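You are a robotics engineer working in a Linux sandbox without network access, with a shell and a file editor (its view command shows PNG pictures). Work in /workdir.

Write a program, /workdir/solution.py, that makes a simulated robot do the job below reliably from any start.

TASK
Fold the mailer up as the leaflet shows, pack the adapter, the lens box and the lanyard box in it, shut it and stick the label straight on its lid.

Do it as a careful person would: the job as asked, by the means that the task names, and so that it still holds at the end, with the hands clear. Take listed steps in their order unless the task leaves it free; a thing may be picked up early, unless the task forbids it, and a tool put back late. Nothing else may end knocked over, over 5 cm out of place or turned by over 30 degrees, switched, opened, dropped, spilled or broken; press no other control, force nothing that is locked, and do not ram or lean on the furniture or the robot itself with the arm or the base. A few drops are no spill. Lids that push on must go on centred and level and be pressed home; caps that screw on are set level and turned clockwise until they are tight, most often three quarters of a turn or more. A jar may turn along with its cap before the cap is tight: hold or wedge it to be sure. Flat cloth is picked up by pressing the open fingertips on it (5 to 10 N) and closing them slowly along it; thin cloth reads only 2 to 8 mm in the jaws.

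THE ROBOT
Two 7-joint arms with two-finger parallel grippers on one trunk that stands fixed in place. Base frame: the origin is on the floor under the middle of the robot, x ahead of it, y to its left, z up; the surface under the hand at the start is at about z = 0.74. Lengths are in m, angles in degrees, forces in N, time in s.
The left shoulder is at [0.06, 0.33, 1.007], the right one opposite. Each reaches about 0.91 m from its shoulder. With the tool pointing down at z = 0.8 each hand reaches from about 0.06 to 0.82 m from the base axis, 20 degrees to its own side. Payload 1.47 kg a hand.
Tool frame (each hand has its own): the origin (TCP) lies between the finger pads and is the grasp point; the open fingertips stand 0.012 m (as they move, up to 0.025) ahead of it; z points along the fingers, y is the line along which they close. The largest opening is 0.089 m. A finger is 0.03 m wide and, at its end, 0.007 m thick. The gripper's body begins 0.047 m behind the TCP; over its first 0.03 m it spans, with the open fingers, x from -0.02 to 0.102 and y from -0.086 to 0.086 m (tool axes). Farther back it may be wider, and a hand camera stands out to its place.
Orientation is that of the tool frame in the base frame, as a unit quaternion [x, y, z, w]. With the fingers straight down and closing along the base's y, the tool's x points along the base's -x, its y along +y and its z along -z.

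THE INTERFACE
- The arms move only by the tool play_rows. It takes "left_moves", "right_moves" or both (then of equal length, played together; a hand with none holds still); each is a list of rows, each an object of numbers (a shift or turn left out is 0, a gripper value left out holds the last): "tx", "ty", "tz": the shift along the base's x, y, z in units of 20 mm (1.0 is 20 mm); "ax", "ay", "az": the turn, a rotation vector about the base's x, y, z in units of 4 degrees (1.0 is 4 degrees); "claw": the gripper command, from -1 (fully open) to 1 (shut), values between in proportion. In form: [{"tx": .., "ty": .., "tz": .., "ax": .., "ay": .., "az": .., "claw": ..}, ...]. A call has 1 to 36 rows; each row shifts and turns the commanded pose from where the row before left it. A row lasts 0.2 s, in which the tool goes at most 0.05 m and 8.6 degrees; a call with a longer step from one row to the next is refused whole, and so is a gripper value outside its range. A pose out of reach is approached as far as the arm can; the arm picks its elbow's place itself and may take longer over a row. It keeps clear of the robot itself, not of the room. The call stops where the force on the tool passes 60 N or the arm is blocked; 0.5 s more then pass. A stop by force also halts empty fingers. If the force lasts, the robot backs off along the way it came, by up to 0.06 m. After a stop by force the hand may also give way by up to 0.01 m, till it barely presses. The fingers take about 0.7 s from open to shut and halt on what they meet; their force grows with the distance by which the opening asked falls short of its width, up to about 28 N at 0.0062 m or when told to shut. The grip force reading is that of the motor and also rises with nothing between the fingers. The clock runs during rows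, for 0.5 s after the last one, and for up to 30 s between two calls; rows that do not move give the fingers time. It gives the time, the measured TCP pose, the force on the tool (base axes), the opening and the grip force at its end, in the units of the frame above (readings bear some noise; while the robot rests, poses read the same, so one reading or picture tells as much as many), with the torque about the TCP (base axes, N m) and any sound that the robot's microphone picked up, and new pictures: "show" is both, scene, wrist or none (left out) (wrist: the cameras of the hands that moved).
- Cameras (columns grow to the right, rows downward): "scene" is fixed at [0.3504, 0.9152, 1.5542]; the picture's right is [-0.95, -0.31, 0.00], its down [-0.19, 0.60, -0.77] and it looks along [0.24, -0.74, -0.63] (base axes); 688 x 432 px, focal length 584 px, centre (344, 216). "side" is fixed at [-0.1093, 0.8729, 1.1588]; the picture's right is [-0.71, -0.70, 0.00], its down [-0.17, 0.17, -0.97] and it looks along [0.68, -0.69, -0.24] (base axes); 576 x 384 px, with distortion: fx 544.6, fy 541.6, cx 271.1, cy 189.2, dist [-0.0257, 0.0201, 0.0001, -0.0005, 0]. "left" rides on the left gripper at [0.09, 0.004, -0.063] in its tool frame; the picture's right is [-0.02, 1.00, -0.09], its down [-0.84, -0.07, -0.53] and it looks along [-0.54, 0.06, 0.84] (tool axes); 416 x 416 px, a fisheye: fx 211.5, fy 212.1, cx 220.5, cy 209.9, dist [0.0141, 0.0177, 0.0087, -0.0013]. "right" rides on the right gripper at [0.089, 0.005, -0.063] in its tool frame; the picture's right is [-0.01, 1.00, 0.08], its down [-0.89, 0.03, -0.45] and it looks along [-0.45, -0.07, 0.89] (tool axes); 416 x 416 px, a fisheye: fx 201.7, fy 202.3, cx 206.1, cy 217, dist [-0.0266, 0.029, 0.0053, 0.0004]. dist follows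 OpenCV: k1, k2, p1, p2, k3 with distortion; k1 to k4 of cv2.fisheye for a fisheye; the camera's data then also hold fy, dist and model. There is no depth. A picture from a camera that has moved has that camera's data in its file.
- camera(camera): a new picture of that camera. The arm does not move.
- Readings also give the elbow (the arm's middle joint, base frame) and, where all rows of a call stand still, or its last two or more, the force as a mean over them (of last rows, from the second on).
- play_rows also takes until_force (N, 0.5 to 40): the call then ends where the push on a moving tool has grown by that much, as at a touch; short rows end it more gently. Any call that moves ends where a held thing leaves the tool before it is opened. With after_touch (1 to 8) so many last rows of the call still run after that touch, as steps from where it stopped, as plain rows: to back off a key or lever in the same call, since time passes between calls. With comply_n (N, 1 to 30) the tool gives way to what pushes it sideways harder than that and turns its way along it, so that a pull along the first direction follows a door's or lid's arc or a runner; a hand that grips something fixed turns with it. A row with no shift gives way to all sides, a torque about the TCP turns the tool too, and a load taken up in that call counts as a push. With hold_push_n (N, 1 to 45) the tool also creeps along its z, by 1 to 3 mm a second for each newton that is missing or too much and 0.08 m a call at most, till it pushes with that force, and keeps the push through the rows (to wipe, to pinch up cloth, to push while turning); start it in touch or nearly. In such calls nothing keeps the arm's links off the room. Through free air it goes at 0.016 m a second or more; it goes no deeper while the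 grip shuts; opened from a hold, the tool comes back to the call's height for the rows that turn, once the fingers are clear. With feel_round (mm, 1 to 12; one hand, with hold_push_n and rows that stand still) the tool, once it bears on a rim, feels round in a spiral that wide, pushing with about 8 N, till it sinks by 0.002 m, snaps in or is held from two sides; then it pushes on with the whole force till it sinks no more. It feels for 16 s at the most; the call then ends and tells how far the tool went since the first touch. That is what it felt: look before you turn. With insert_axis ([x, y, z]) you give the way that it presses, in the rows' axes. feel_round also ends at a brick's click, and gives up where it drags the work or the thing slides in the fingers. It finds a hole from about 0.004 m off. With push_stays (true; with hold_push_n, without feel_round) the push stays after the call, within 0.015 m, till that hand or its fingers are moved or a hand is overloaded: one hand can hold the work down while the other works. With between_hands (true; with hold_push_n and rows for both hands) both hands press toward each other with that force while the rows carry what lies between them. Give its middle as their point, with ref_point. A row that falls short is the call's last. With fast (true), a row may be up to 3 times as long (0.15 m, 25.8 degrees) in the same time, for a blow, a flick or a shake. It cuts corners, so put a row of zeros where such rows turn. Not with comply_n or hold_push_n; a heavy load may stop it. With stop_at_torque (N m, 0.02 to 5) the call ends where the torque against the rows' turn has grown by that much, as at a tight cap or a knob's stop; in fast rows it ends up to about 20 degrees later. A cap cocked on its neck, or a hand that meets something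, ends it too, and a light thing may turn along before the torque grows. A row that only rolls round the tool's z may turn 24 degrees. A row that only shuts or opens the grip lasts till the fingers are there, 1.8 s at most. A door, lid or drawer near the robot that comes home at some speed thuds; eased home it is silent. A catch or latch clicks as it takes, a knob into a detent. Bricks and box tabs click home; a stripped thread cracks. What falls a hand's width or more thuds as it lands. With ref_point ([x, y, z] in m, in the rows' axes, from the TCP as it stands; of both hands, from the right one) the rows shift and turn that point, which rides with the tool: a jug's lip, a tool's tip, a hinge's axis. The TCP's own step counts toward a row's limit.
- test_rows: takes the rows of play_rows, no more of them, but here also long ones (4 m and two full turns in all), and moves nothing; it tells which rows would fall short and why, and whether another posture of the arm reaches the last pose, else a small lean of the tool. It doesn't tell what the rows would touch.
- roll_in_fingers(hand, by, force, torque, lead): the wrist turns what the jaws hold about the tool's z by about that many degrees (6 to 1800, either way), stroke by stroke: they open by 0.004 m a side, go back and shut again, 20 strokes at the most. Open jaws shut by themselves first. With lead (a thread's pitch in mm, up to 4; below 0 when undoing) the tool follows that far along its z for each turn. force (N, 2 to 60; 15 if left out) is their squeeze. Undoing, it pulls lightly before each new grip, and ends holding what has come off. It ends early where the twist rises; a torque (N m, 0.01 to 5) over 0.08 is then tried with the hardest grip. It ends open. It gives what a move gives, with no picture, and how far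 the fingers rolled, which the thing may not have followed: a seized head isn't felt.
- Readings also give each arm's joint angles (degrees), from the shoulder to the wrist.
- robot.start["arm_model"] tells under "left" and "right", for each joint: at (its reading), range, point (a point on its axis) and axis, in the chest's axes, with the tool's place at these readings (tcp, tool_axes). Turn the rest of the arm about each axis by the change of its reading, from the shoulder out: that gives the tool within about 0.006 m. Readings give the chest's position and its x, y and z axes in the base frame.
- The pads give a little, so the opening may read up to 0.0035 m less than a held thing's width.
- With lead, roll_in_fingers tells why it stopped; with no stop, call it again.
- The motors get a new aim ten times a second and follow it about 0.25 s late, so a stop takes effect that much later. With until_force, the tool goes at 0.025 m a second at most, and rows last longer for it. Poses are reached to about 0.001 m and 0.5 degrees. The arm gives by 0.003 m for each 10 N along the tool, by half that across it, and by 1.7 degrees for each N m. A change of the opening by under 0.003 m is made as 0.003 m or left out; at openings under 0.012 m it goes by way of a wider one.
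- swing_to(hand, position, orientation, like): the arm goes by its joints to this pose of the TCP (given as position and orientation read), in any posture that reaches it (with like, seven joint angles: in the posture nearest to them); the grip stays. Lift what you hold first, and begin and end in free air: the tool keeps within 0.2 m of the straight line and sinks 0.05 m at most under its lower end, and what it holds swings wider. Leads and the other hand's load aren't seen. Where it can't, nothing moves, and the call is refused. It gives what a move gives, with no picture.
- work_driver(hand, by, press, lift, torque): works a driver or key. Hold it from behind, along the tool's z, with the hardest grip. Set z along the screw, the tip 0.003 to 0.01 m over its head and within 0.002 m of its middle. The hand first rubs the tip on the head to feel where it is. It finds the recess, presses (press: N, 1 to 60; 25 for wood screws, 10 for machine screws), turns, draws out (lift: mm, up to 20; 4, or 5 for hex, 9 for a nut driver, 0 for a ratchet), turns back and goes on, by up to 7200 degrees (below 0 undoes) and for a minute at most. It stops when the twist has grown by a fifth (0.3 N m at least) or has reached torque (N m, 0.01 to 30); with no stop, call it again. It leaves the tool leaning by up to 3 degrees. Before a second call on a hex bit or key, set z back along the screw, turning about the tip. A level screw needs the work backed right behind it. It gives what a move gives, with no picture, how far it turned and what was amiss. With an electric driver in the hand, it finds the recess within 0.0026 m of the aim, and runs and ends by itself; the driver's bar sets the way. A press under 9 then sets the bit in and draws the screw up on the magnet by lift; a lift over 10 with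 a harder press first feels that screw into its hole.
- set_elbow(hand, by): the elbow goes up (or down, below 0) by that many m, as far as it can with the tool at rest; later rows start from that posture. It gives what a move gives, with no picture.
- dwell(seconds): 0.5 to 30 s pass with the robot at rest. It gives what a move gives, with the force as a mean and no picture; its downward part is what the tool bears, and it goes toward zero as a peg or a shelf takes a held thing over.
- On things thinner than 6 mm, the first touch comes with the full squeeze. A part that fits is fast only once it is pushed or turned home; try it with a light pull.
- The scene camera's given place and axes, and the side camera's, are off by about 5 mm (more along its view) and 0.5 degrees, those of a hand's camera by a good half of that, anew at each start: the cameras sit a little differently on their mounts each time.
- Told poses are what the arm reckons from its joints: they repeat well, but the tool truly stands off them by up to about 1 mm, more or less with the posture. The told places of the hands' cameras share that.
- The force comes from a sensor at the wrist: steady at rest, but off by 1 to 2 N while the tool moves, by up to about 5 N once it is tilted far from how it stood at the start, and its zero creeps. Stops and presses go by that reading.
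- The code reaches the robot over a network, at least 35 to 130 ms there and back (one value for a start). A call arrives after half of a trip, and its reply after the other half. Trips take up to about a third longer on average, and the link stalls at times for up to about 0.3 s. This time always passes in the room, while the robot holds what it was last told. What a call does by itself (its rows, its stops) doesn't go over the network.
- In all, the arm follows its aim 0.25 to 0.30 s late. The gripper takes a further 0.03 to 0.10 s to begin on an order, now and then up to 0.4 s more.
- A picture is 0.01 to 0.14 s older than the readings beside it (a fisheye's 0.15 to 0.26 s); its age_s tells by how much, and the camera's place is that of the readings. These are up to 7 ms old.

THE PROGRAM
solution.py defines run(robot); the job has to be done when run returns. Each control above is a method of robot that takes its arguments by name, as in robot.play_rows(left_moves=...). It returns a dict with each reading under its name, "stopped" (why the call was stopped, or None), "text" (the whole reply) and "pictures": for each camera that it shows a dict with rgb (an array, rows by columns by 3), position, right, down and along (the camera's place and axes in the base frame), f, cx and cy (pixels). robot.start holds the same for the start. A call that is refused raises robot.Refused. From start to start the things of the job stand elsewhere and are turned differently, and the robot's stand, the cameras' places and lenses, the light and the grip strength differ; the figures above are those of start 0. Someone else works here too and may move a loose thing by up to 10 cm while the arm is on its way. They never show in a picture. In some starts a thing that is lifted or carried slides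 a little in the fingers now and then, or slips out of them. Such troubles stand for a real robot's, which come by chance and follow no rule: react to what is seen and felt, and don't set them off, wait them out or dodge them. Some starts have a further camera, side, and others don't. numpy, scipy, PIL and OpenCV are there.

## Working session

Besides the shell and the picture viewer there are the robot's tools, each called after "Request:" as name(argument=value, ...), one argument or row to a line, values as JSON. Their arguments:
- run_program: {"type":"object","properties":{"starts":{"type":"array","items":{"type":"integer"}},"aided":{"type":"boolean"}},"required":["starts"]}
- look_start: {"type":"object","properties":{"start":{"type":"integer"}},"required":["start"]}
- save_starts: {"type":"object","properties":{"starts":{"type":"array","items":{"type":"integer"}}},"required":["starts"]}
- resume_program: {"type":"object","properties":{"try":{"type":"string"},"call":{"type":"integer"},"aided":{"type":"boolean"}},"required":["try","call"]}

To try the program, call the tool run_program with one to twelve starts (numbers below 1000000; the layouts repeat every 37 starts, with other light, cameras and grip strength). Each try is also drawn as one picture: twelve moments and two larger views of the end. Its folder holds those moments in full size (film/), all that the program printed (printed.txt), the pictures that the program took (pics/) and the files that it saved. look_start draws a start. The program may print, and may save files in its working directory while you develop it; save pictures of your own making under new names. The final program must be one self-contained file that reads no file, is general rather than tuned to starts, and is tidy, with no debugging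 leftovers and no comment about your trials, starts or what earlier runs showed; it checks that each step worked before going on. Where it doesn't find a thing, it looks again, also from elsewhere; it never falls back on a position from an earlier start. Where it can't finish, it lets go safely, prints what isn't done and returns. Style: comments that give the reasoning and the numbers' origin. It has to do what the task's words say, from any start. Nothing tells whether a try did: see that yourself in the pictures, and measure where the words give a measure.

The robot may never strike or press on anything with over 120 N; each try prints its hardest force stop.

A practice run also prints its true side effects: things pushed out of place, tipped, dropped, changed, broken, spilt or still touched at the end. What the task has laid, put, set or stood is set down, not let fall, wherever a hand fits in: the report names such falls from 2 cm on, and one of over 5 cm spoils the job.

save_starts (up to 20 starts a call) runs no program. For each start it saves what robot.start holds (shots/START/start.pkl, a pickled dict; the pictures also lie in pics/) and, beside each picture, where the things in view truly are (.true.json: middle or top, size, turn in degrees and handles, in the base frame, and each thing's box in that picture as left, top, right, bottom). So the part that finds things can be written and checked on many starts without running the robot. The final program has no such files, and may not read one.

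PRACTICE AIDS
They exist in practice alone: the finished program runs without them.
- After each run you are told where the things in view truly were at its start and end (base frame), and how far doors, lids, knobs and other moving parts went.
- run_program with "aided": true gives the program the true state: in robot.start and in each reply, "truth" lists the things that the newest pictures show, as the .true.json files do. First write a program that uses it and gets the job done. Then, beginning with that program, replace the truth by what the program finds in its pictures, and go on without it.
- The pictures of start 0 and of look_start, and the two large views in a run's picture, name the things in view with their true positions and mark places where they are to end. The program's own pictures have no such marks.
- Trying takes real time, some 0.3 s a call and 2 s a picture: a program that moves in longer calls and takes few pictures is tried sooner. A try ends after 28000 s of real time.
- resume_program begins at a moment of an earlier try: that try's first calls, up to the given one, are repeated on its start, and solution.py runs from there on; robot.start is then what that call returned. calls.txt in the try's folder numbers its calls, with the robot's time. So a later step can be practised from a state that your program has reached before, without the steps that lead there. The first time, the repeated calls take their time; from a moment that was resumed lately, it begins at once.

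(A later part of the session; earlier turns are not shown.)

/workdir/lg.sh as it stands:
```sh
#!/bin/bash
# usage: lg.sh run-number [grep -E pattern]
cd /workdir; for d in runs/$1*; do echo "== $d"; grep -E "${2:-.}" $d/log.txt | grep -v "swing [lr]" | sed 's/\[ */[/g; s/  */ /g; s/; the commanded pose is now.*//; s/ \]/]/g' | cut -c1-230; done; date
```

View /workdir/tmp/a.png

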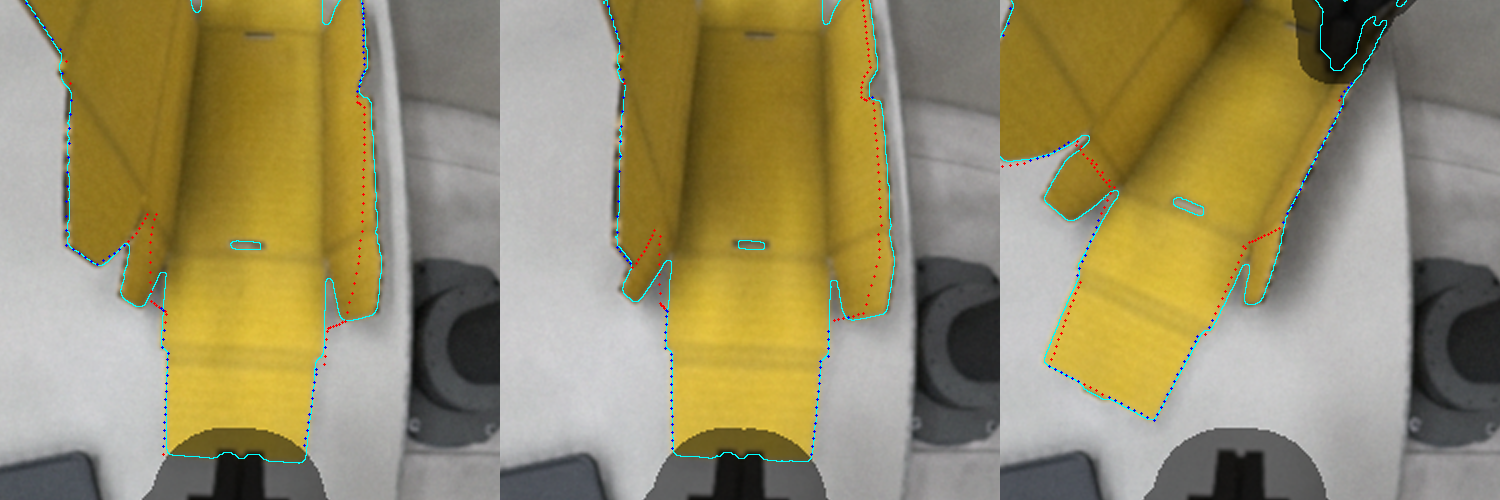

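```bash
cd /workdir; wc src/*.py; cat mk.sh e.sh st.sh ls.sh
```

```text
    90    294   2480 src/a_head.py
   261   1699  13971 src/b_arm.py
    77    519   3646 src/c_model.py
   325   1962  16445 src/d_vision.py
   137    999   7983 src/e_plan.py
   667   4342  37861 src/f_job.py
   372   2404  20521 src/g_pack.py
  1929  12219 102907 total
#!/bin/bash
# usage: mk.sh ['python statements appended']
cd /workdir; (cat src/*.py dev/armstart.py dev/dbg.py; echo; echo "$1") > solution.py && python -c "exec(open('/workdir/solution.py').read())"
#!/bin/bash
# usage: e.sh <<'E' ... edits
cd /workdir/dev; (echo "from ed import *"; cat) | python -
#!/bin/bash
# usage: st.sh RUN START FROM TO [maxlines]: log of these stages
cd /workdir; awk -v a=$3 -v b=$4 '/^## /{p=($2>=a&&$2<=b)} p' runs/$1_start$2/log.txt | grep -v "swing [lr]" | sed 's/\[ */[/g; s/  */ /g; s/; the commanded pose is now.*//; s/ \]/]/g; s/approached as far as the arm can//' | cut -c1-190 | head -${5:-30}
#!/bin/bash
# usage: ls.sh RUN [extra pattern]: only troubles, each under its stage
cd /workdir; ./lg.sh $1 | awk -v P="TROUBLE|FAILED|STOP|DONE|Error|hang|stuck|reach|REFUSED|thud|UTC${2:+|$2}" '/^==/{print;h="";next} /^##/{h=$0;next} $0~P{if(h)print h; h=""; print substr($0,1,170)}' | uniq
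```

```bash
cd /workdir; cat src/f_job.py
```

```text
# ---------------------------------------------------------------- looking round

MAILER_SPREADS = {"x": 12, "y": 12, "yaw": 5}
FEEDER_SPREADS = {"x": 10, "y": 10, "yaw": 6}
ITEM_SPREADS = {"x": 8, "y": 8, "yaw": 10, "width": 2, "length": 3, "height": 0.6}
MOUNT_SPREADS = (2, 2, 5, 0.3, 0.3, 0.3)  # the data sheet's errors, most along the view


def arc(first, last, step=10):
    """Angles from just after `first` up to `last`."""
    return np.linspace(first, last, int(abs(last - first) / step) + 2)[1:]


def stay(seconds):
    return Way(rows=round(5 * seconds))


def check(condition, trouble):
    if not condition:
        raise Trouble(trouble)


class Bench:
    """What is known of the things on the table, and the moves and looks that
    all steps share. A side, -1 or 1, names the left or the right hand."""

    def __init__(self, robot):
        self.robot, self.hands = robot, Hands(robot)
        self.mounts = {hand: np.zeros(6) for hand in HANDS}
        self.mailer = {"z": 740.0}  # its pose and the angles of its creases
        self.feeder = self.tray = self.plan = None
        self.place = None  # the frame in which the mailer is meant to lie
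        self.clicks_before = {}  # side: how many had been heard before its wall was rolled in
        self.widths, self.packed = {}, {}  # name: its width as seen, and as felt when it was packed
        self.carried = {}  # side: the waypoint at which that hand can safely let go of its load
        self.grip = None  # how the thing that is being packed was taken

    @property
    def frame(self):
        return frame_of(self.mailer)

    @property
    def table(self):
        return self.mailer["z"]

    def at(self, side, tip, tool, opening=0.0, frame=None, **details):
        """A waypoint in the mailer's frame, with +u toward that hand's side,
        or in another frame as it is."""
        return self.hands.way(HAND[side], frame or self.frame.mirrored(side), tip, tool, opening, **details)

    def shifted(self, side, shift, **details):
        return Way(self.hands.command[HAND[side]].position + shift, **details)

    def facing(self, side, point):
        """The frame under a shoulder with v toward a point, and the point's v."""
        shoulder = self.hands.arms[HAND[side]].shoulder[:2]
        out = point[:2] - shoulder
        return Frame((*shoulder, self.table), heading(*out) - 90), np.linalg.norm(out)

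    def go(self, side, ways, other=(), **options):
        """Moves a hand, and the other one along. Tells whether a touch ended it."""
        stopped = self.hands.move({HAND[side]: ways, HAND[-side]: other}, **options)
        check(not stopped or "as much as was asked" in stopped, stopped)
        return bool(stopped)

    def travel(self, side, way, height=165, **options):
        """Crosses over to a pose, high enough to dip without meeting the feeder."""
        stopped = self.hands.travel(HAND[side], way, self.table + height, **options)
        check(not stopped, stopped)

    def let_go(self):
        """Takes the load off each hand, opens it unless it carries something,
        and draws it back out of the work."""
        for side, hand in HAND.items():
            position, tool = self.hands.position(hand), self.hands.tool(hand)
            opening = None if side in self.carried else min(self.hands.opening(hand) + 16, OPEN)
            back = position - 100 * tool[:, 2] * (position[2] < self.table + 220)
            for way in (Way(position, tool, rows=2), Way(opening=opening, rows=2),
                        Way(back, rows=6), Way(back + UP * max(0, self.table + 150 - back[2]))):
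                self.hands.move({hand: [way]})

    def put_back(self, side):
        """Lowers a hand's load where it came from until it touches down."""
        way = self.carried.pop(side)._replace(opening=None)
        self.travel(side, way._replace(position=way.position + 45 * UP), 130)
        self.go(side, [way], until_force=4)
        self.let_go()

    def overlook(self, side, x=420, y=190, z=260):
        """Holds a camera high over the table, looking straight down."""
        self.travel(side, self.at(side, (side * y, x, z), aim(90, 0, -30), OPEN, Frame((0, 0, self.table), -90)), 220)

    def park(self, side):
        self.overlook(side, 470, 400, 240)

    def station(self, side):
        """Beside the mailer, where the camera looks down along its walls."""
        self.travel(side, self.at(side, (200, 0, 125), aim(180, 30)))

    def look(self, side):
        hand = HAND[side]
        self.hands.call(self.robot.dwell, seconds=0.5)  # a picture is up to 0.26 s old
        picture = self.robot.camera(camera=hand)["pictures"][hand]
        return View(picture, hand, self.mounts[hand], self.hands.balls(hand))

    def lookouts(self, side, views=()):
        """The views at hand, and then new ones from one place after another."""
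        if views:
            yield views
        for place in ((420, 190, 260), (500, 340, 280), (560, 160, 280)):
            self.overlook(side, *place)
            yield [self.look(side)]

    @staticmethod
    def find(name, lookouts, *sought):
        """Searches set after set of views. Returns the values and those views."""
        for views in lookouts:
            found = search(views, *sought)
            if found.match > GOOD_MATCH:
                return found.values, views
        raise Trouble(f"the {name} is not to be seen")

    def locate(self, side, *creases, enough=SURE_MATCH):
        """Takes the mailer's pose and these creases' angles from a new picture.
        Unless the expected ones match well enough, others are tried too.
        If it isn't near where it was, it is searched for."""
        views, spreads = [self.look(side)], {**MAILER_SPREADS, **dict.fromkeys(creases, 8)}
        values, match = fit(views, "card", mailer_shape, self.mailer, spreads)
        covered = partial(cover, views, "card", mailer_shape)
        for name, angle in product(creases, (0, 45, 90)):
            if match < enough and abs(angle - self.mailer[name]) > 20:
                other = fit(views, "card", mailer_shape, {**self.mailer, name: angle}, spreads)
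                if other.match > match + 0.05 and covered(other.values) > covered(values):
                    values, match = other
        if match < GOOD_MATCH:
            before = self.hands.command[HAND[side]]
            values, views = self.find("mailer", self.lookouts(side, views), "card", mailer_shape,
                                      self.mailer, spreads, 20)
            self.travel(side, before)
        self.mailer = values
        return views[0]

    def touch_blank(self, side):
        """The table's height, felt through the panel nearest to that arm."""
        spots = self.frame.point([(0, 0, 0), (0, 150, 0), (-120, 0, 0), (120, 0, 0)])
        frame, ahead = min((self.facing(side, spot) for spot in spots), key=lambda each: abs(each[1] - 500))
        above = partial(self.at, side, tool=aim(90), frame=frame, corner=DOWN)
        self.travel(side, above((0, ahead, 14)))
        check(self.go(side, [above((0, ahead, -6), rows=14)], until_force=3), "the blank was not felt")
        self.hands.call(self.robot.dwell, seconds=0.5)
        height = self.hands.fingertips(HAND[side])[2] - CARD
        self.go(side, [above((0, ahead, 120))])
        return height

    def calibrate(self, views, spreads):
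        """Fits how the cameras sit on the hands, along with the flat blank's
        pose: only the true mounts make views from all sides agree."""
        mounts = {(hand, index): spread for hand in HANDS for index, spread in enumerate(MOUNT_SPREADS)}

        def shape(values, view):
            view.mount[:] = [values[view.hand, index] for index in range(6)]
            return mailer_shape(values, view)

        values = start = {**self.mailer, **dict.fromkeys(mounts, 0.0)}
        for _ in range(2):
            values, match = fit_edges(views, "card", shape, values, {**spreads, **mounts}, start)
        self.mailer = {name: values[name] for name in self.mailer}
        return match > 0.9

    def survey(self):
        """Finds the blank, the table's height and what stands round about."""
        spreads = {**MAILER_SPREADS, "z": 8}
        views = next(self.lookouts(1)) + next(self.lookouts(-1))
        # The two cameras disagree until they are calibrated, so each searches by itself.
        self.mailer, _ = self.find("blank", chain([views[:1]], self.lookouts(-1, views[1:]), self.lookouts(1)), "card",
                                   mailer_shape, {**self.mailer, **dict.fromkeys(PANELS, 0.0)}, spreads, CARD)
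        middle = self.frame.point((0, 50, 0))
        near = 1 if middle[1] < 0 else -1
        for side in (-near, near):
            self.park(-side)
            frame, ahead = self.facing(side, middle)
            ahead = min(ahead, 570)
            for tip, tool in (((-30, ahead, 170), aim(180)), ((0, ahead - 40, 130), aim(90, 0, -25)),
                              ((30, ahead, 170), aim(0))):
                self.travel(side, self.at(side, tip, tool, OPEN, frame))
                views.append(self.look(side))
        check(self.calibrate(views, spreads), "the blank moved while it was being looked at")
        self.mailer["z"] = self.touch_blank(near)
        check(self.calibrate(views, MAILER_SPREADS), "the table was not felt where it was seen")
        self.park(near)
        views = [self.look(1), self.look(-1)] + views[:2]
        self.feeder, _ = self.find("label", self.lookouts(1, views[::2]), "dark", feeder_shape,
                                   {"z": self.table}, FEEDER_SPREADS, 50)
        self.find_tray(views[1::2])
        self.plan = self.floorplan(other_card(views, self.mailer))

    def find_tray(self, views):
        """The floor is as dark as the tray, so it is sought under its row of things."""
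        places = []
        for name, size in ITEMS.items():
            item, views = self.find(name, self.lookouts(-1, views), name, block_shape,
                                    sized(self.table + TRAY_FLOOR, size), ITEM_SPREADS, 15)
            places.append(frame_of(item).origin)
        row = max((first - second for first, second in product(places, places)), key=np.linalg.norm)
        under = values_of(Frame(np.mean(places, axis=0), heading(*row[:2]) + 90))
        self.tray = fit(views, "dark", block_shape, {**under, **sized(self.table, TRAY_SIZE)},
                        {**MAILER_SPREADS, "width": 6, "length": 8}).values

    def floorplan(self, leaflet):
        """The table reaches at least round all that stands on it."""
        tray = frame_of(self.tray).point(SQUARE * size_of(self.tray))
        feeder = frame_of(self.feeder).point(SQUARE * FEEDER_SIZE + FEEDER_MIDDLE)
        label = frame_of(self.feeder).point(SQUARE * LABEL_SIZE)
        return Floorplan(tray, [feeder, label, *leaflet], np.vstack([tray, feeder, self.frame.point(0.9 * BLANK)]),
                         {side: self.hands.arms[hand].shoulder for side, hand in HAND.items()})


# ---------------------------------------------------------------- folding

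INWARD = vec(-1, 0, 0)
FORWARD = vec(0, -1, 0)
RAISED = 38  # a wall at this angle has room for a fingertip behind it
UPRIGHT = 74  # from here on, the ears of a wall fit within the side walls


class Folding(Bench):
    """A crease comes to rest at a little over half the angle to which it was
    bent, so what is to stand upright by itself is bent far over and held."""

    def on_face(self, side, angles, panel, u, v, tool, **details):
        """The shut fingertips against the outer face of a folded panel."""
        normal = panel_poses(angles)[panel][0] @ UP
        return self.at(side, folded(angles, panel, u, v, -CARD / 2), tool, corner=normal, **details)

    def pressing(self, side, u, v, force, lean=12, opening=0.0):
        """Waypoints that set the fingertips down softly and hold the card there."""
        above = partial(self.at, side, tool=aim(0, lean), opening=opening, corner=DOWN)
        return [above((u, v, CARD + 14)), above((u, v, CARD + 3), rows=2), above((u, v, CARD - 2), rows=3),
                above((u, v, CARD), push=force, rows=4)]

    def tipped(self, side, way, degrees, pivot=115):
        """A waypoint that goes along as the mailer is tipped toward that side."""
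        point, tipping = self.frame.point((side * pivot, 0, 0)), turn(self.frame.axes[:, 1], side * degrees)
        return way._replace(position=point + tipping @ (way.position - point), tool=tipping @ way.tool)

    def pinch_blank(self, side, wall, camera):
        """Takes an inner side wall by its edges. Returns how to place that grip."""
        def jaws(z=0.0, opening=76.0, frame=None, **details):
            way = self.at(side, (wall * PINCH_U, 0, z), aim(camera), 84, frame or self.frame, **details)
            return way._replace(opening=opening)

        for _ in range(3):  # the blank may be moved while the hand is on its way
            above = jaws(105, OPEN)
            self.travel(side, above)
            self.locate(side)
            if np.linalg.norm(jaws(105).position - above.position) < 10:
                break
        idle = self.hands.force(HAND[side])[2]
        self.go(side, [jaws(90, OPEN), jaws(12, OPEN)])
        for z in (-1.5, -3, -4.5):  # the thin edges are safe only between tips that bear on the table
            self.go(side, [jaws(z, OPEN, rows=4), stay(0.6), jaws(z), PAUSE]); self.note('pinch', side)
            if self.hands.force(HAND[side])[2] > idle + 2.5:
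                break
        check(80 < self.hands.opening(HAND[side]) < 86.5, "the blank's side wall is not in the jaws")
        return jaws

    def place_blank(self):
        """Drags the blank to where both hands have room, facing the robot."""
        for _ in range(6):
            carry = self.plan.next_carry(self.frame)
            if carry is None:
                self.place = self.frame
                return
            pinch, frames = carry
            planned, jaws = self.frame, self.pinch_blank(*pinch)
            if np.linalg.norm(self.frame.origin - planned.origin) < 15:
                # Should it slip out, the hand stops, and it lies about there.
                hand = HAND[pinch.side]
                self.hands.move({hand: [jaws(3)] + [jaws(4, frame=frame) for frame in frames[1:]]}, carrying=True)
                self.mailer.update(values_of(min(frames, key=lambda frame: np.linalg.norm(
                    jaws(4, frame=frame).position - self.hands.position(hand)))))
            self.go(pinch.side, [self.shifted(pinch.side, 3 * DOWN), PAUSE, Way(opening=OPEN),
                                 self.shifted(pinch.side, 12 * UP, rows=2), jaws(125, OPEN)])
            self.locate(pinch.side)
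            self.park(pinch.side)
        raise Trouble("the blank does not follow the hand")

    def strayed(self, allowed=20):
        """Whether a corner of the base is that far from where it is meant to be."""
        return np.linalg.norm(self.frame.point(BASE) - self.place.point(BASE), axis=1).max() > allowed
< truncated lines 293-430 >
... 160, 50, (50, 8)), crank(122, 150, 45, (42, 12)), crank(129, 95, 15, (28, 14)),
                   crank(132, 70, -25, (25, 12)), crank(136, 50, -45, (27, 7)),
                   crank(142, 50, -45, (27, 7), push=vec(0, -9, -30), rows=3), stay(4)]); self.note('pressed', -1)
        self.go(-1, [crank(136, 50, -45, (27, 7), rows=2), self.at(-1, (-25, 70, 55), aim(180, 38, 5), rows=3),
                     self.at(-1, (30, 130, 70), aim(180, 45), rows=3), self.at(-1, (190, 130, 100), aim(180, 35))])
        self.go(1, hold[1::-1] + [self.at(1, (200, 0, 90), aim(0, 12), 62), self.aside(1)])
        self.mailer.update(back=82.0, lid=0.0)
        self.station(-1)
        self.locate(-1, "back", "lid")
        check(self.mailer["back"] > UPRIGHT, "the back wall does not stay up")

    def sweep_back_ear(self, side, yielding, z=26):
        """The back wall yields by so many degrees under this push, and the finger follows it."""
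        def tips(tool, *places, z=z):
            return [self.at(side, (u, v, z), tool) for u, v in places]

        give, behind, back = 40 * cos(self.mailer["back"] - yielding), aim(205, 50, -15), aim(165, 55, -15)
        self.go(side, tips(behind, (146, 0), (146, 92), z=z + 26) + tips(behind, (124, 92)))
        self.go(side, tips(behind, (122, 35), (114, 22)) + tips(back, (95, 15), (79, 19 + give), (71, 26 + give))
                + [stay(2.4)], stride=18); self.note('back ear', side)
        self.go(side, tips(back, (90, 22), (125, 22)) + [self.at(side, (190, 0, 110), aim(180, 30))])
        self.station(side)

    def fold_ears(self, side):
        """Sweeps each ear in to about 150 degrees."""
        def tips(*places, z=26):
            return [self.at(side, (u, v, z), aim(180, 35)) for u, v in places]

        self.go(side, tips((130, -88), z=80) + tips((122, -88)))
        self.go(side, tips((122, -35), (114, -21), (95, -16), (79, -18), (73, -25)) + [stay(2.4)], stride=18); self.note('front ear', side)
        self.go(side, tips((125, -22)))
        self.sweep_back_ear(side, 12 if side < 0 else 0)
        ears = [f"{HAND[side]} {end} ear" for end in ("front", "back")]
        self.mailer.update(dict.fromkeys(ears, 85.0))
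        view = self.locate(side, "front", "back", "lid")
        print("ears", [flap_angle(view, self.mailer, ear) for ear in ears])
        check(min(flap_angle(view, self.mailer, ear) for ear in ears) > 68, "an ear does not stay in")

    def raise_side(self, side, grip, walls):
        """Tipping the mailer lifts the side wall, so that a finger gets under it."""
        def lifting(u, z, lean, **details):
            tool = aim(180, lean)
            return self.at(side, vec(u, -10, z) - FINGER[0] * tool[:, 0], tool, **details)

        self.go(side, [lifting(245, 120, 53)], [self.tipped(-side, grip._replace(rows=5), 17)])
        self.go(side, [lifting(225, 85, 53, rows=2), lifting(180, 62, 53, rows=3)]); self.note('under', side)
        self.go(side, [lifting(172, 62, 53, rows=5), lifting(148, 82, 50, rows=2), lifting(90, 102, 40, rows=3), stay(2)],
                [grip._replace(rows=5), self.hands.pushing(HAND[-side], grip, 8 * DOWN)]); self.note('90', side)
        self.go(side, [lifting(160, 95, 35), self.at(side, (200, 0, 125), aim(180, 30))])
        self.mailer.update(zip(walls, (40.0, 0.0, 0.0)))
        self.locate(side, "front", "back", "lid", *walls)
        check(self.mailer[walls[0]] > 20, "the side wall has not come up")

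    def hold_back(self, side):
        """Reaches in over the flat ear and under the wing, takes the back wall
        by its end and sets it up. Under 82 degrees its ear is in the side wall's
        way, and over 90 the wing is. Returns the grip."""
        def jaws(angle, back=0.0, opening=0.0, **details):
            tool = turn((1, 0, 0), angle - 90) @ aim(180, 65)
            tip = folded({"back": angle}, "back", 77, HALF_V + 35)
            return self.at(side, tip - back * tool[:, 2], tool, opening, **details)

        now = partial(jaws, self.mailer["back"])
        self.go(side, [self.aside(side)])
        self.travel(side, now(80, 46), 130)
        self.go(side, [now(0, 46, rows=5), now(), PAUSE, PAUSE, now(push=7 * DOWN, rows=2)]); self.note('on', side)
        self.go(side, [jaws(angle, push=7 * DOWN, rows=2) for angle in arc(self.mailer["back"], 87, 6)]); self.note('upright', side)
        self.mailer["back"] = 87.0
        self.locate(-side, "front", "back", "lid", HAND[-side] + " outer")
        check(self.mailer["back"] > 81, "the back wall does not come upright")
        if self.mailer[HAND[-side] + " outer"] < 30:  # the ear sticks out, and its corner holds that wall down
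            self.sweep_back_ear(-side, 0, 38)
            self.locate(-side, HAND[-side] + " outer")
        return jaws(87)

    def roll_side(self, side, walls):
        """The inner pad leads the wall's end over the ears and down inside;
        the jaws squeeze the double wall and drag its tab into the base's slot,
        and a press from above clicks it home.
        A wall that has sprung out again is curled, and the outer pad brings it up."""
        def astride(u, z, opening, lean=0, pad=INWARD, **details):
            return self.at(side, (u, -6, z), aim(-90, lean) @ turn((0, 1, 0), -8), opening, pad=pad, **details)

        if self.mailer[walls[1]] + self.mailer[walls[2]] < 45:
            under = np.clip(self.mailer[walls[0]] - 12, 14, 30)
            over = [astride(HALF_U + 135, 66, 56), astride(HALF_U + 132, 120 * sin(under), 56),
                    astride(HALF_U + 110 * cos(under), 120 * sin(under), 56)]
            over += [astride(u, z, 56) for u, z in ((175, 74), (140, 95), (107, 103), (72, 92))]
            over += [astride(53, 66, 56, -4, rows=3), astride(53, 50, 52, -9, rows=2)]
        else:
            over = [astride(*place, pad=-INWARD, rows=2) for place in (
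                (180, 100, 70, 48), (180, 42, 70, 48), (96, 43, 70, 48), (96, 43, 62, 30), (96, 44, 52, 8))]
        clicks = self.clicks_before.setdefault(side, self.hands.clicks)
        self.go(side, [self.at(side, (215, -15, 100), aim(180)), over[0]])
        self.mailer.update(zip(walls, (50.0, 45.0, 55.0)))
        self.go(side, over, stride=18); self.note('45', side)
        view = self.look(side)
        rolled, missed = (cover([view], "card", mailer_shape, {**self.mailer, **dict(zip(walls, angles))})
                          for angles in ((90, 90, 30), (30, 0, 0)))
        print("rolled", rolled - missed)
        check(rolled > missed, "the side wall has not come along")
        # The pads stick once the tab scrapes on the base, so they are low down before that.
        self.go(side, [astride(57, 30, 46, -14), astride(63, 16, 42, -12, rows=3), PAUSE], stride=12); self.note('low', side)
        self.go(side, [astride(72, 14, 30, -10), astride(87.5, 17, 6, -2), PAUSE], stride=5); self.note('shut', side)
        check(self.hands.opening(HAND[side]) < 12, "the inner wall does not come against the outer one")
        self.go(side, [astride(87.5, 3, 6, -2, rows=6), PAUSE], stride=5); self.note('seat', side)
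        self.go(side, [astride(87.5, 13, 6, -2, rows=2), astride(76, 16, 30, rows=2), astride(76, 75, 30), astride(88, 75, 0, -8),
                       astride(88, 63, 0, -8, rows=2), astride(88, 62, 0, -8, push=18 * DOWN, rows=4), stay(2),
                       astride(88, 75, 0, -8, rows=3), astride(110, 120, 0)]); self.note('home', side)
        check(self.hands.clicks > clicks, "the side wall's tab has not clicked home")
        self.mailer.update(dict.fromkeys(walls + [f"{HAND[side]} {end} ear" for end in ("front", "back")], 90.0))
        self.go(side, [self.at(side, (190, -20, 140), aim(-120))])
        self.station(side)

    def fold_side(self, side):
        """Until the first side holds it, the back wall has to be held upright."""
        first, walls = side < 0, [f"{HAND[side]} {part}" for part in ("outer", "top", "inner")]
        self.face(side, *walls)
        grip = self.hold(-side)
        if sum(self.mailer[wall] for wall in walls) < 17:
            self.fold_ears(side)
            self.raise_side(side, grip, walls)
        if not first:
            self.roll_side(side, walls)
            self.release(-side, grip)
            self.go(-side, [self.aside(-side)])
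            return
        self.place = self.plan.box_place(self.frame)
        if self.strayed(10):
            self.shift_box(-side, grip)
        else:
            self.release(-side, grip)
        self.locate(side, "front", "back", "lid", *walls)
        grip = self.hold_back(-side)
        self.roll_side(side, walls)
        self.release(-side, grip, 46, 80)

    def fold_wing(self, side):
        """One finger sweeps the wing forward and round until the jaws pinch it
        against the lid, which that push draws forward from its rest."""
        def jaws(u, v, z=80, lean=60, opening=45, **details):
            return self.at(side, (u, v, z), aim(180, lean), opening, pad=FORWARD, **details)

        self.face(side)
        grip, wing = self.hold(-side), f"{HAND[side]} wing"
        behind = folded(self.mailer, "lid", 0, 140)[1] + 32
        self.go(side, [jaws(185, 50, 100, 50), jaws(165, behind, 84), jaws(120, behind)])
        self.go(side, [jaws(120, 26), jaws(113, 14), jaws(98, 16, 90, 65), jaws(76, 22, 101, 70, 40),
                       jaws(58, 28, 106, 75, 28), jaws(50, 36, 106, 75, 16), jaws(48, 38, 106, 75, 13), stay(3)], stride=12); self.note('swept', side)
        self.go(side, [jaws(58, 20, 106, 75, 40), jaws(90, 18, 106, 70), jaws(190, 10, 110, 50),
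                       self.at(side, (200, 0, 125), aim(180, 30))], stride=25)
        self.mailer[wing] = 92.0
        view = self.locate(side, "back", "lid")
        print("wing", flap_angle(view, self.mailer, wing))
        self.release(-side, grip)
        self.go(-side, [self.at(-side, (60, -70, 120), aim(0, 10), 32), self.aside(-side)])
        check(flap_angle(view, self.mailer, wing) > 85, "the wing does not stay in")

    def backstop(self):
        """The right fingertips behind the back wall, so that the box can't tip or slide back."""
        tool = aim(90, 52, 18)
        return [self.at(1, (190, 65, 120), tool), self.at(1, (130, 78, 70), tool),
                self.at(1, (45, 62, 24), tool, corner=FORWARD),
                self.at(1, (25, HALF_V - 1, 20), tool, corner=FORWARD, rows=3)]

    def set_backstop(self):
        self.travel(1, self.backstop()[0])
        self.station(-1)
        self.locate(-1, "back", "lid", "tuck")
        self.go(1, self.backstop())

    def crease_tuck(self):
        """Takes the tuck from its side and turns it; the lid follows on its spring."""
        def pinch(lid, tuck, opening=0.0, u=62, v=226, back=90, **details):
            angles = {"back": back, "lid": lid, "tuck": tuck}
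            tool = panel_poses(angles)["tuck"][0] @ np.array([[0, 0, -1], [-1, 0, 0], [0, 1, 0]])
            return self.at(-1, folded(angles, "tuck", u, v), tool, opening, **details)

        self.face(-1, "tuck")
        self.set_backstop()
        now = partial(pinch, self.mailer["lid"], self.mailer["tuck"], back=self.mailer["back"])
        self.travel(-1, self.at(-1, (190, 40, 220), aim(0, 80)))
        self.go(-1, [now(45, 130), now(45, rows=3), now()]); self.note('pinched', -1)
        self.go(-1, [pinch(angle / 6, angle) for angle in arc(self.mailer["tuck"], 95, 8)]
                + [pinch(angle, 95) for angle in arc(16, 25, 8)] + [stay(2)]); self.note('tuck', -1)
        self.go(-1, [pinch(angle, 120 - angle) for angle in arc(25, 50, 5)] + [stay(2)]); self.note('lid', -1)
        self.go(-1, [pinch(30, 56, rows=4), pinch(30, 56, 36), pinch(30, 56, 36, 62, 272, rows=2),
                     pinch(30, 56, 36, 130, 280), self.at(-1, (200, -40, 170), aim(0, 60))])
        self.mailer.update(lid=24.0, tuck=51.0)
        self.go(1, self.backstop()[::-1])
        self.station(-1)
        self.locate(-1, "back", "lid", "tuck")
        check(self.mailer["tuck"] > 35, "the tuck does not stay bent")

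    def tuck_in(self):
        """With the jaws astride the lid's corner, the front finger steers the
        tuck behind the front wall; then the back one presses the lid down."""
        def astride(lid, tuck, down, lean, opening, clear=0.0, **details):
            angles = {"back": 90, "lid": max(lid, self.mailer["lid"]), "tuck": max(tuck, self.mailer["tuck"])}
            spot = folded(angles, "tuck", 0, 194.5 + down, -CARD / 2 - clear)
            return self.at(-1, spot, aim(180, 0, lean), opening, pad=FORWARD, **details)

        def on_lid(lid, opening, lean, **details):
            spot = folded({"back": 90, "lid": lid}, "lid", 0, 156.5, -CARD / 2)
            return self.at(-1, spot, aim(180, 0, lean), opening, pad=-FORWARD, **details)

        self.set_backstop()
        self.go(-1, [self.at(-1, (110, -20, 175), aim(180, 15), 60), astride(26, 52, 39, 0, 60, 18),
                     astride(33, 58, 40, 0, 56, rows=3), PAUSE]); self.note('on', -1)
        self.go(-1, [astride(39, 72, 39, 0, 54), astride(42, 87, 38, 0, 54), astride(44, 103, 37, -2, 50),
                     astride(46, 120, 36, -11, 41), PAUSE], stride=6); self.note('114', -1)
        self.go(-1, [astride(54, 120, 36, -19, 41), astride(62, 118, 35, -24, 41), PAUSE], stride=6); self.note('in', -1)
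        self.go(-1, [on_lid(68, 41, -17), on_lid(74, 42, -10), on_lid(80, 46, -4), on_lid(93, 46, 0), PAUSE], stride=4); self.note('down', -1)
        self.go(-1, [on_lid(80, 46, 0, rows=2), self.at(-1, (0, -28, 165), aim(180), 46)],
                [stay(1)] + self.backstop()[::-1])
        self.mailer.update(back=91.0, lid=85.0, tuck=92.0)

    def tucked(self):
        """The tuck is some 25 mm deep in the mailer, and stays, with the lid at
        70 degrees. Seen from above, an open lid would be edge on."""
        self.travel(-1, self.at(-1, (190, 0, 110), aim(180, 55)))
        self.locate(-1, "lid", "tuck", enough=1)
        return self.mailer["lid"] > 66

    def shut_lid(self):
        """The last look is from behind, where a front edge that is still up stands out against the table."""
        if self.mailer["lid"] < 35 or not self.tucked():
            self.tuck_in()
            check(self.tucked(), "the tuck has not stayed in")
        above = partial(self.at, -1, tool=aim(90))
        self.travel(-1, above((0, -24, 115)), 125)
        self.go(-1, [above((0, -24, BOX_TOP - 3)), above((0, -24, BOX_TOP - 3), push=12 * DOWN, rows=3)], until_force=22)
        self.go(-1, [stay(4)]); self.note('home', -1)
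        pressed = self.hands.fingertips("left")[2] - self.table
        self.go(-1, [above((0, -24, 70), rows=3), above((0, -24, 115)), above((0, 0, 125))])
        self.mailer.update(lid=88.0, tuck=90.0)
        self.locate(-1, "lid")
        check(pressed < BOX_TOP + 2 and self.mailer["lid"] > 83, "the lid is not down")
```

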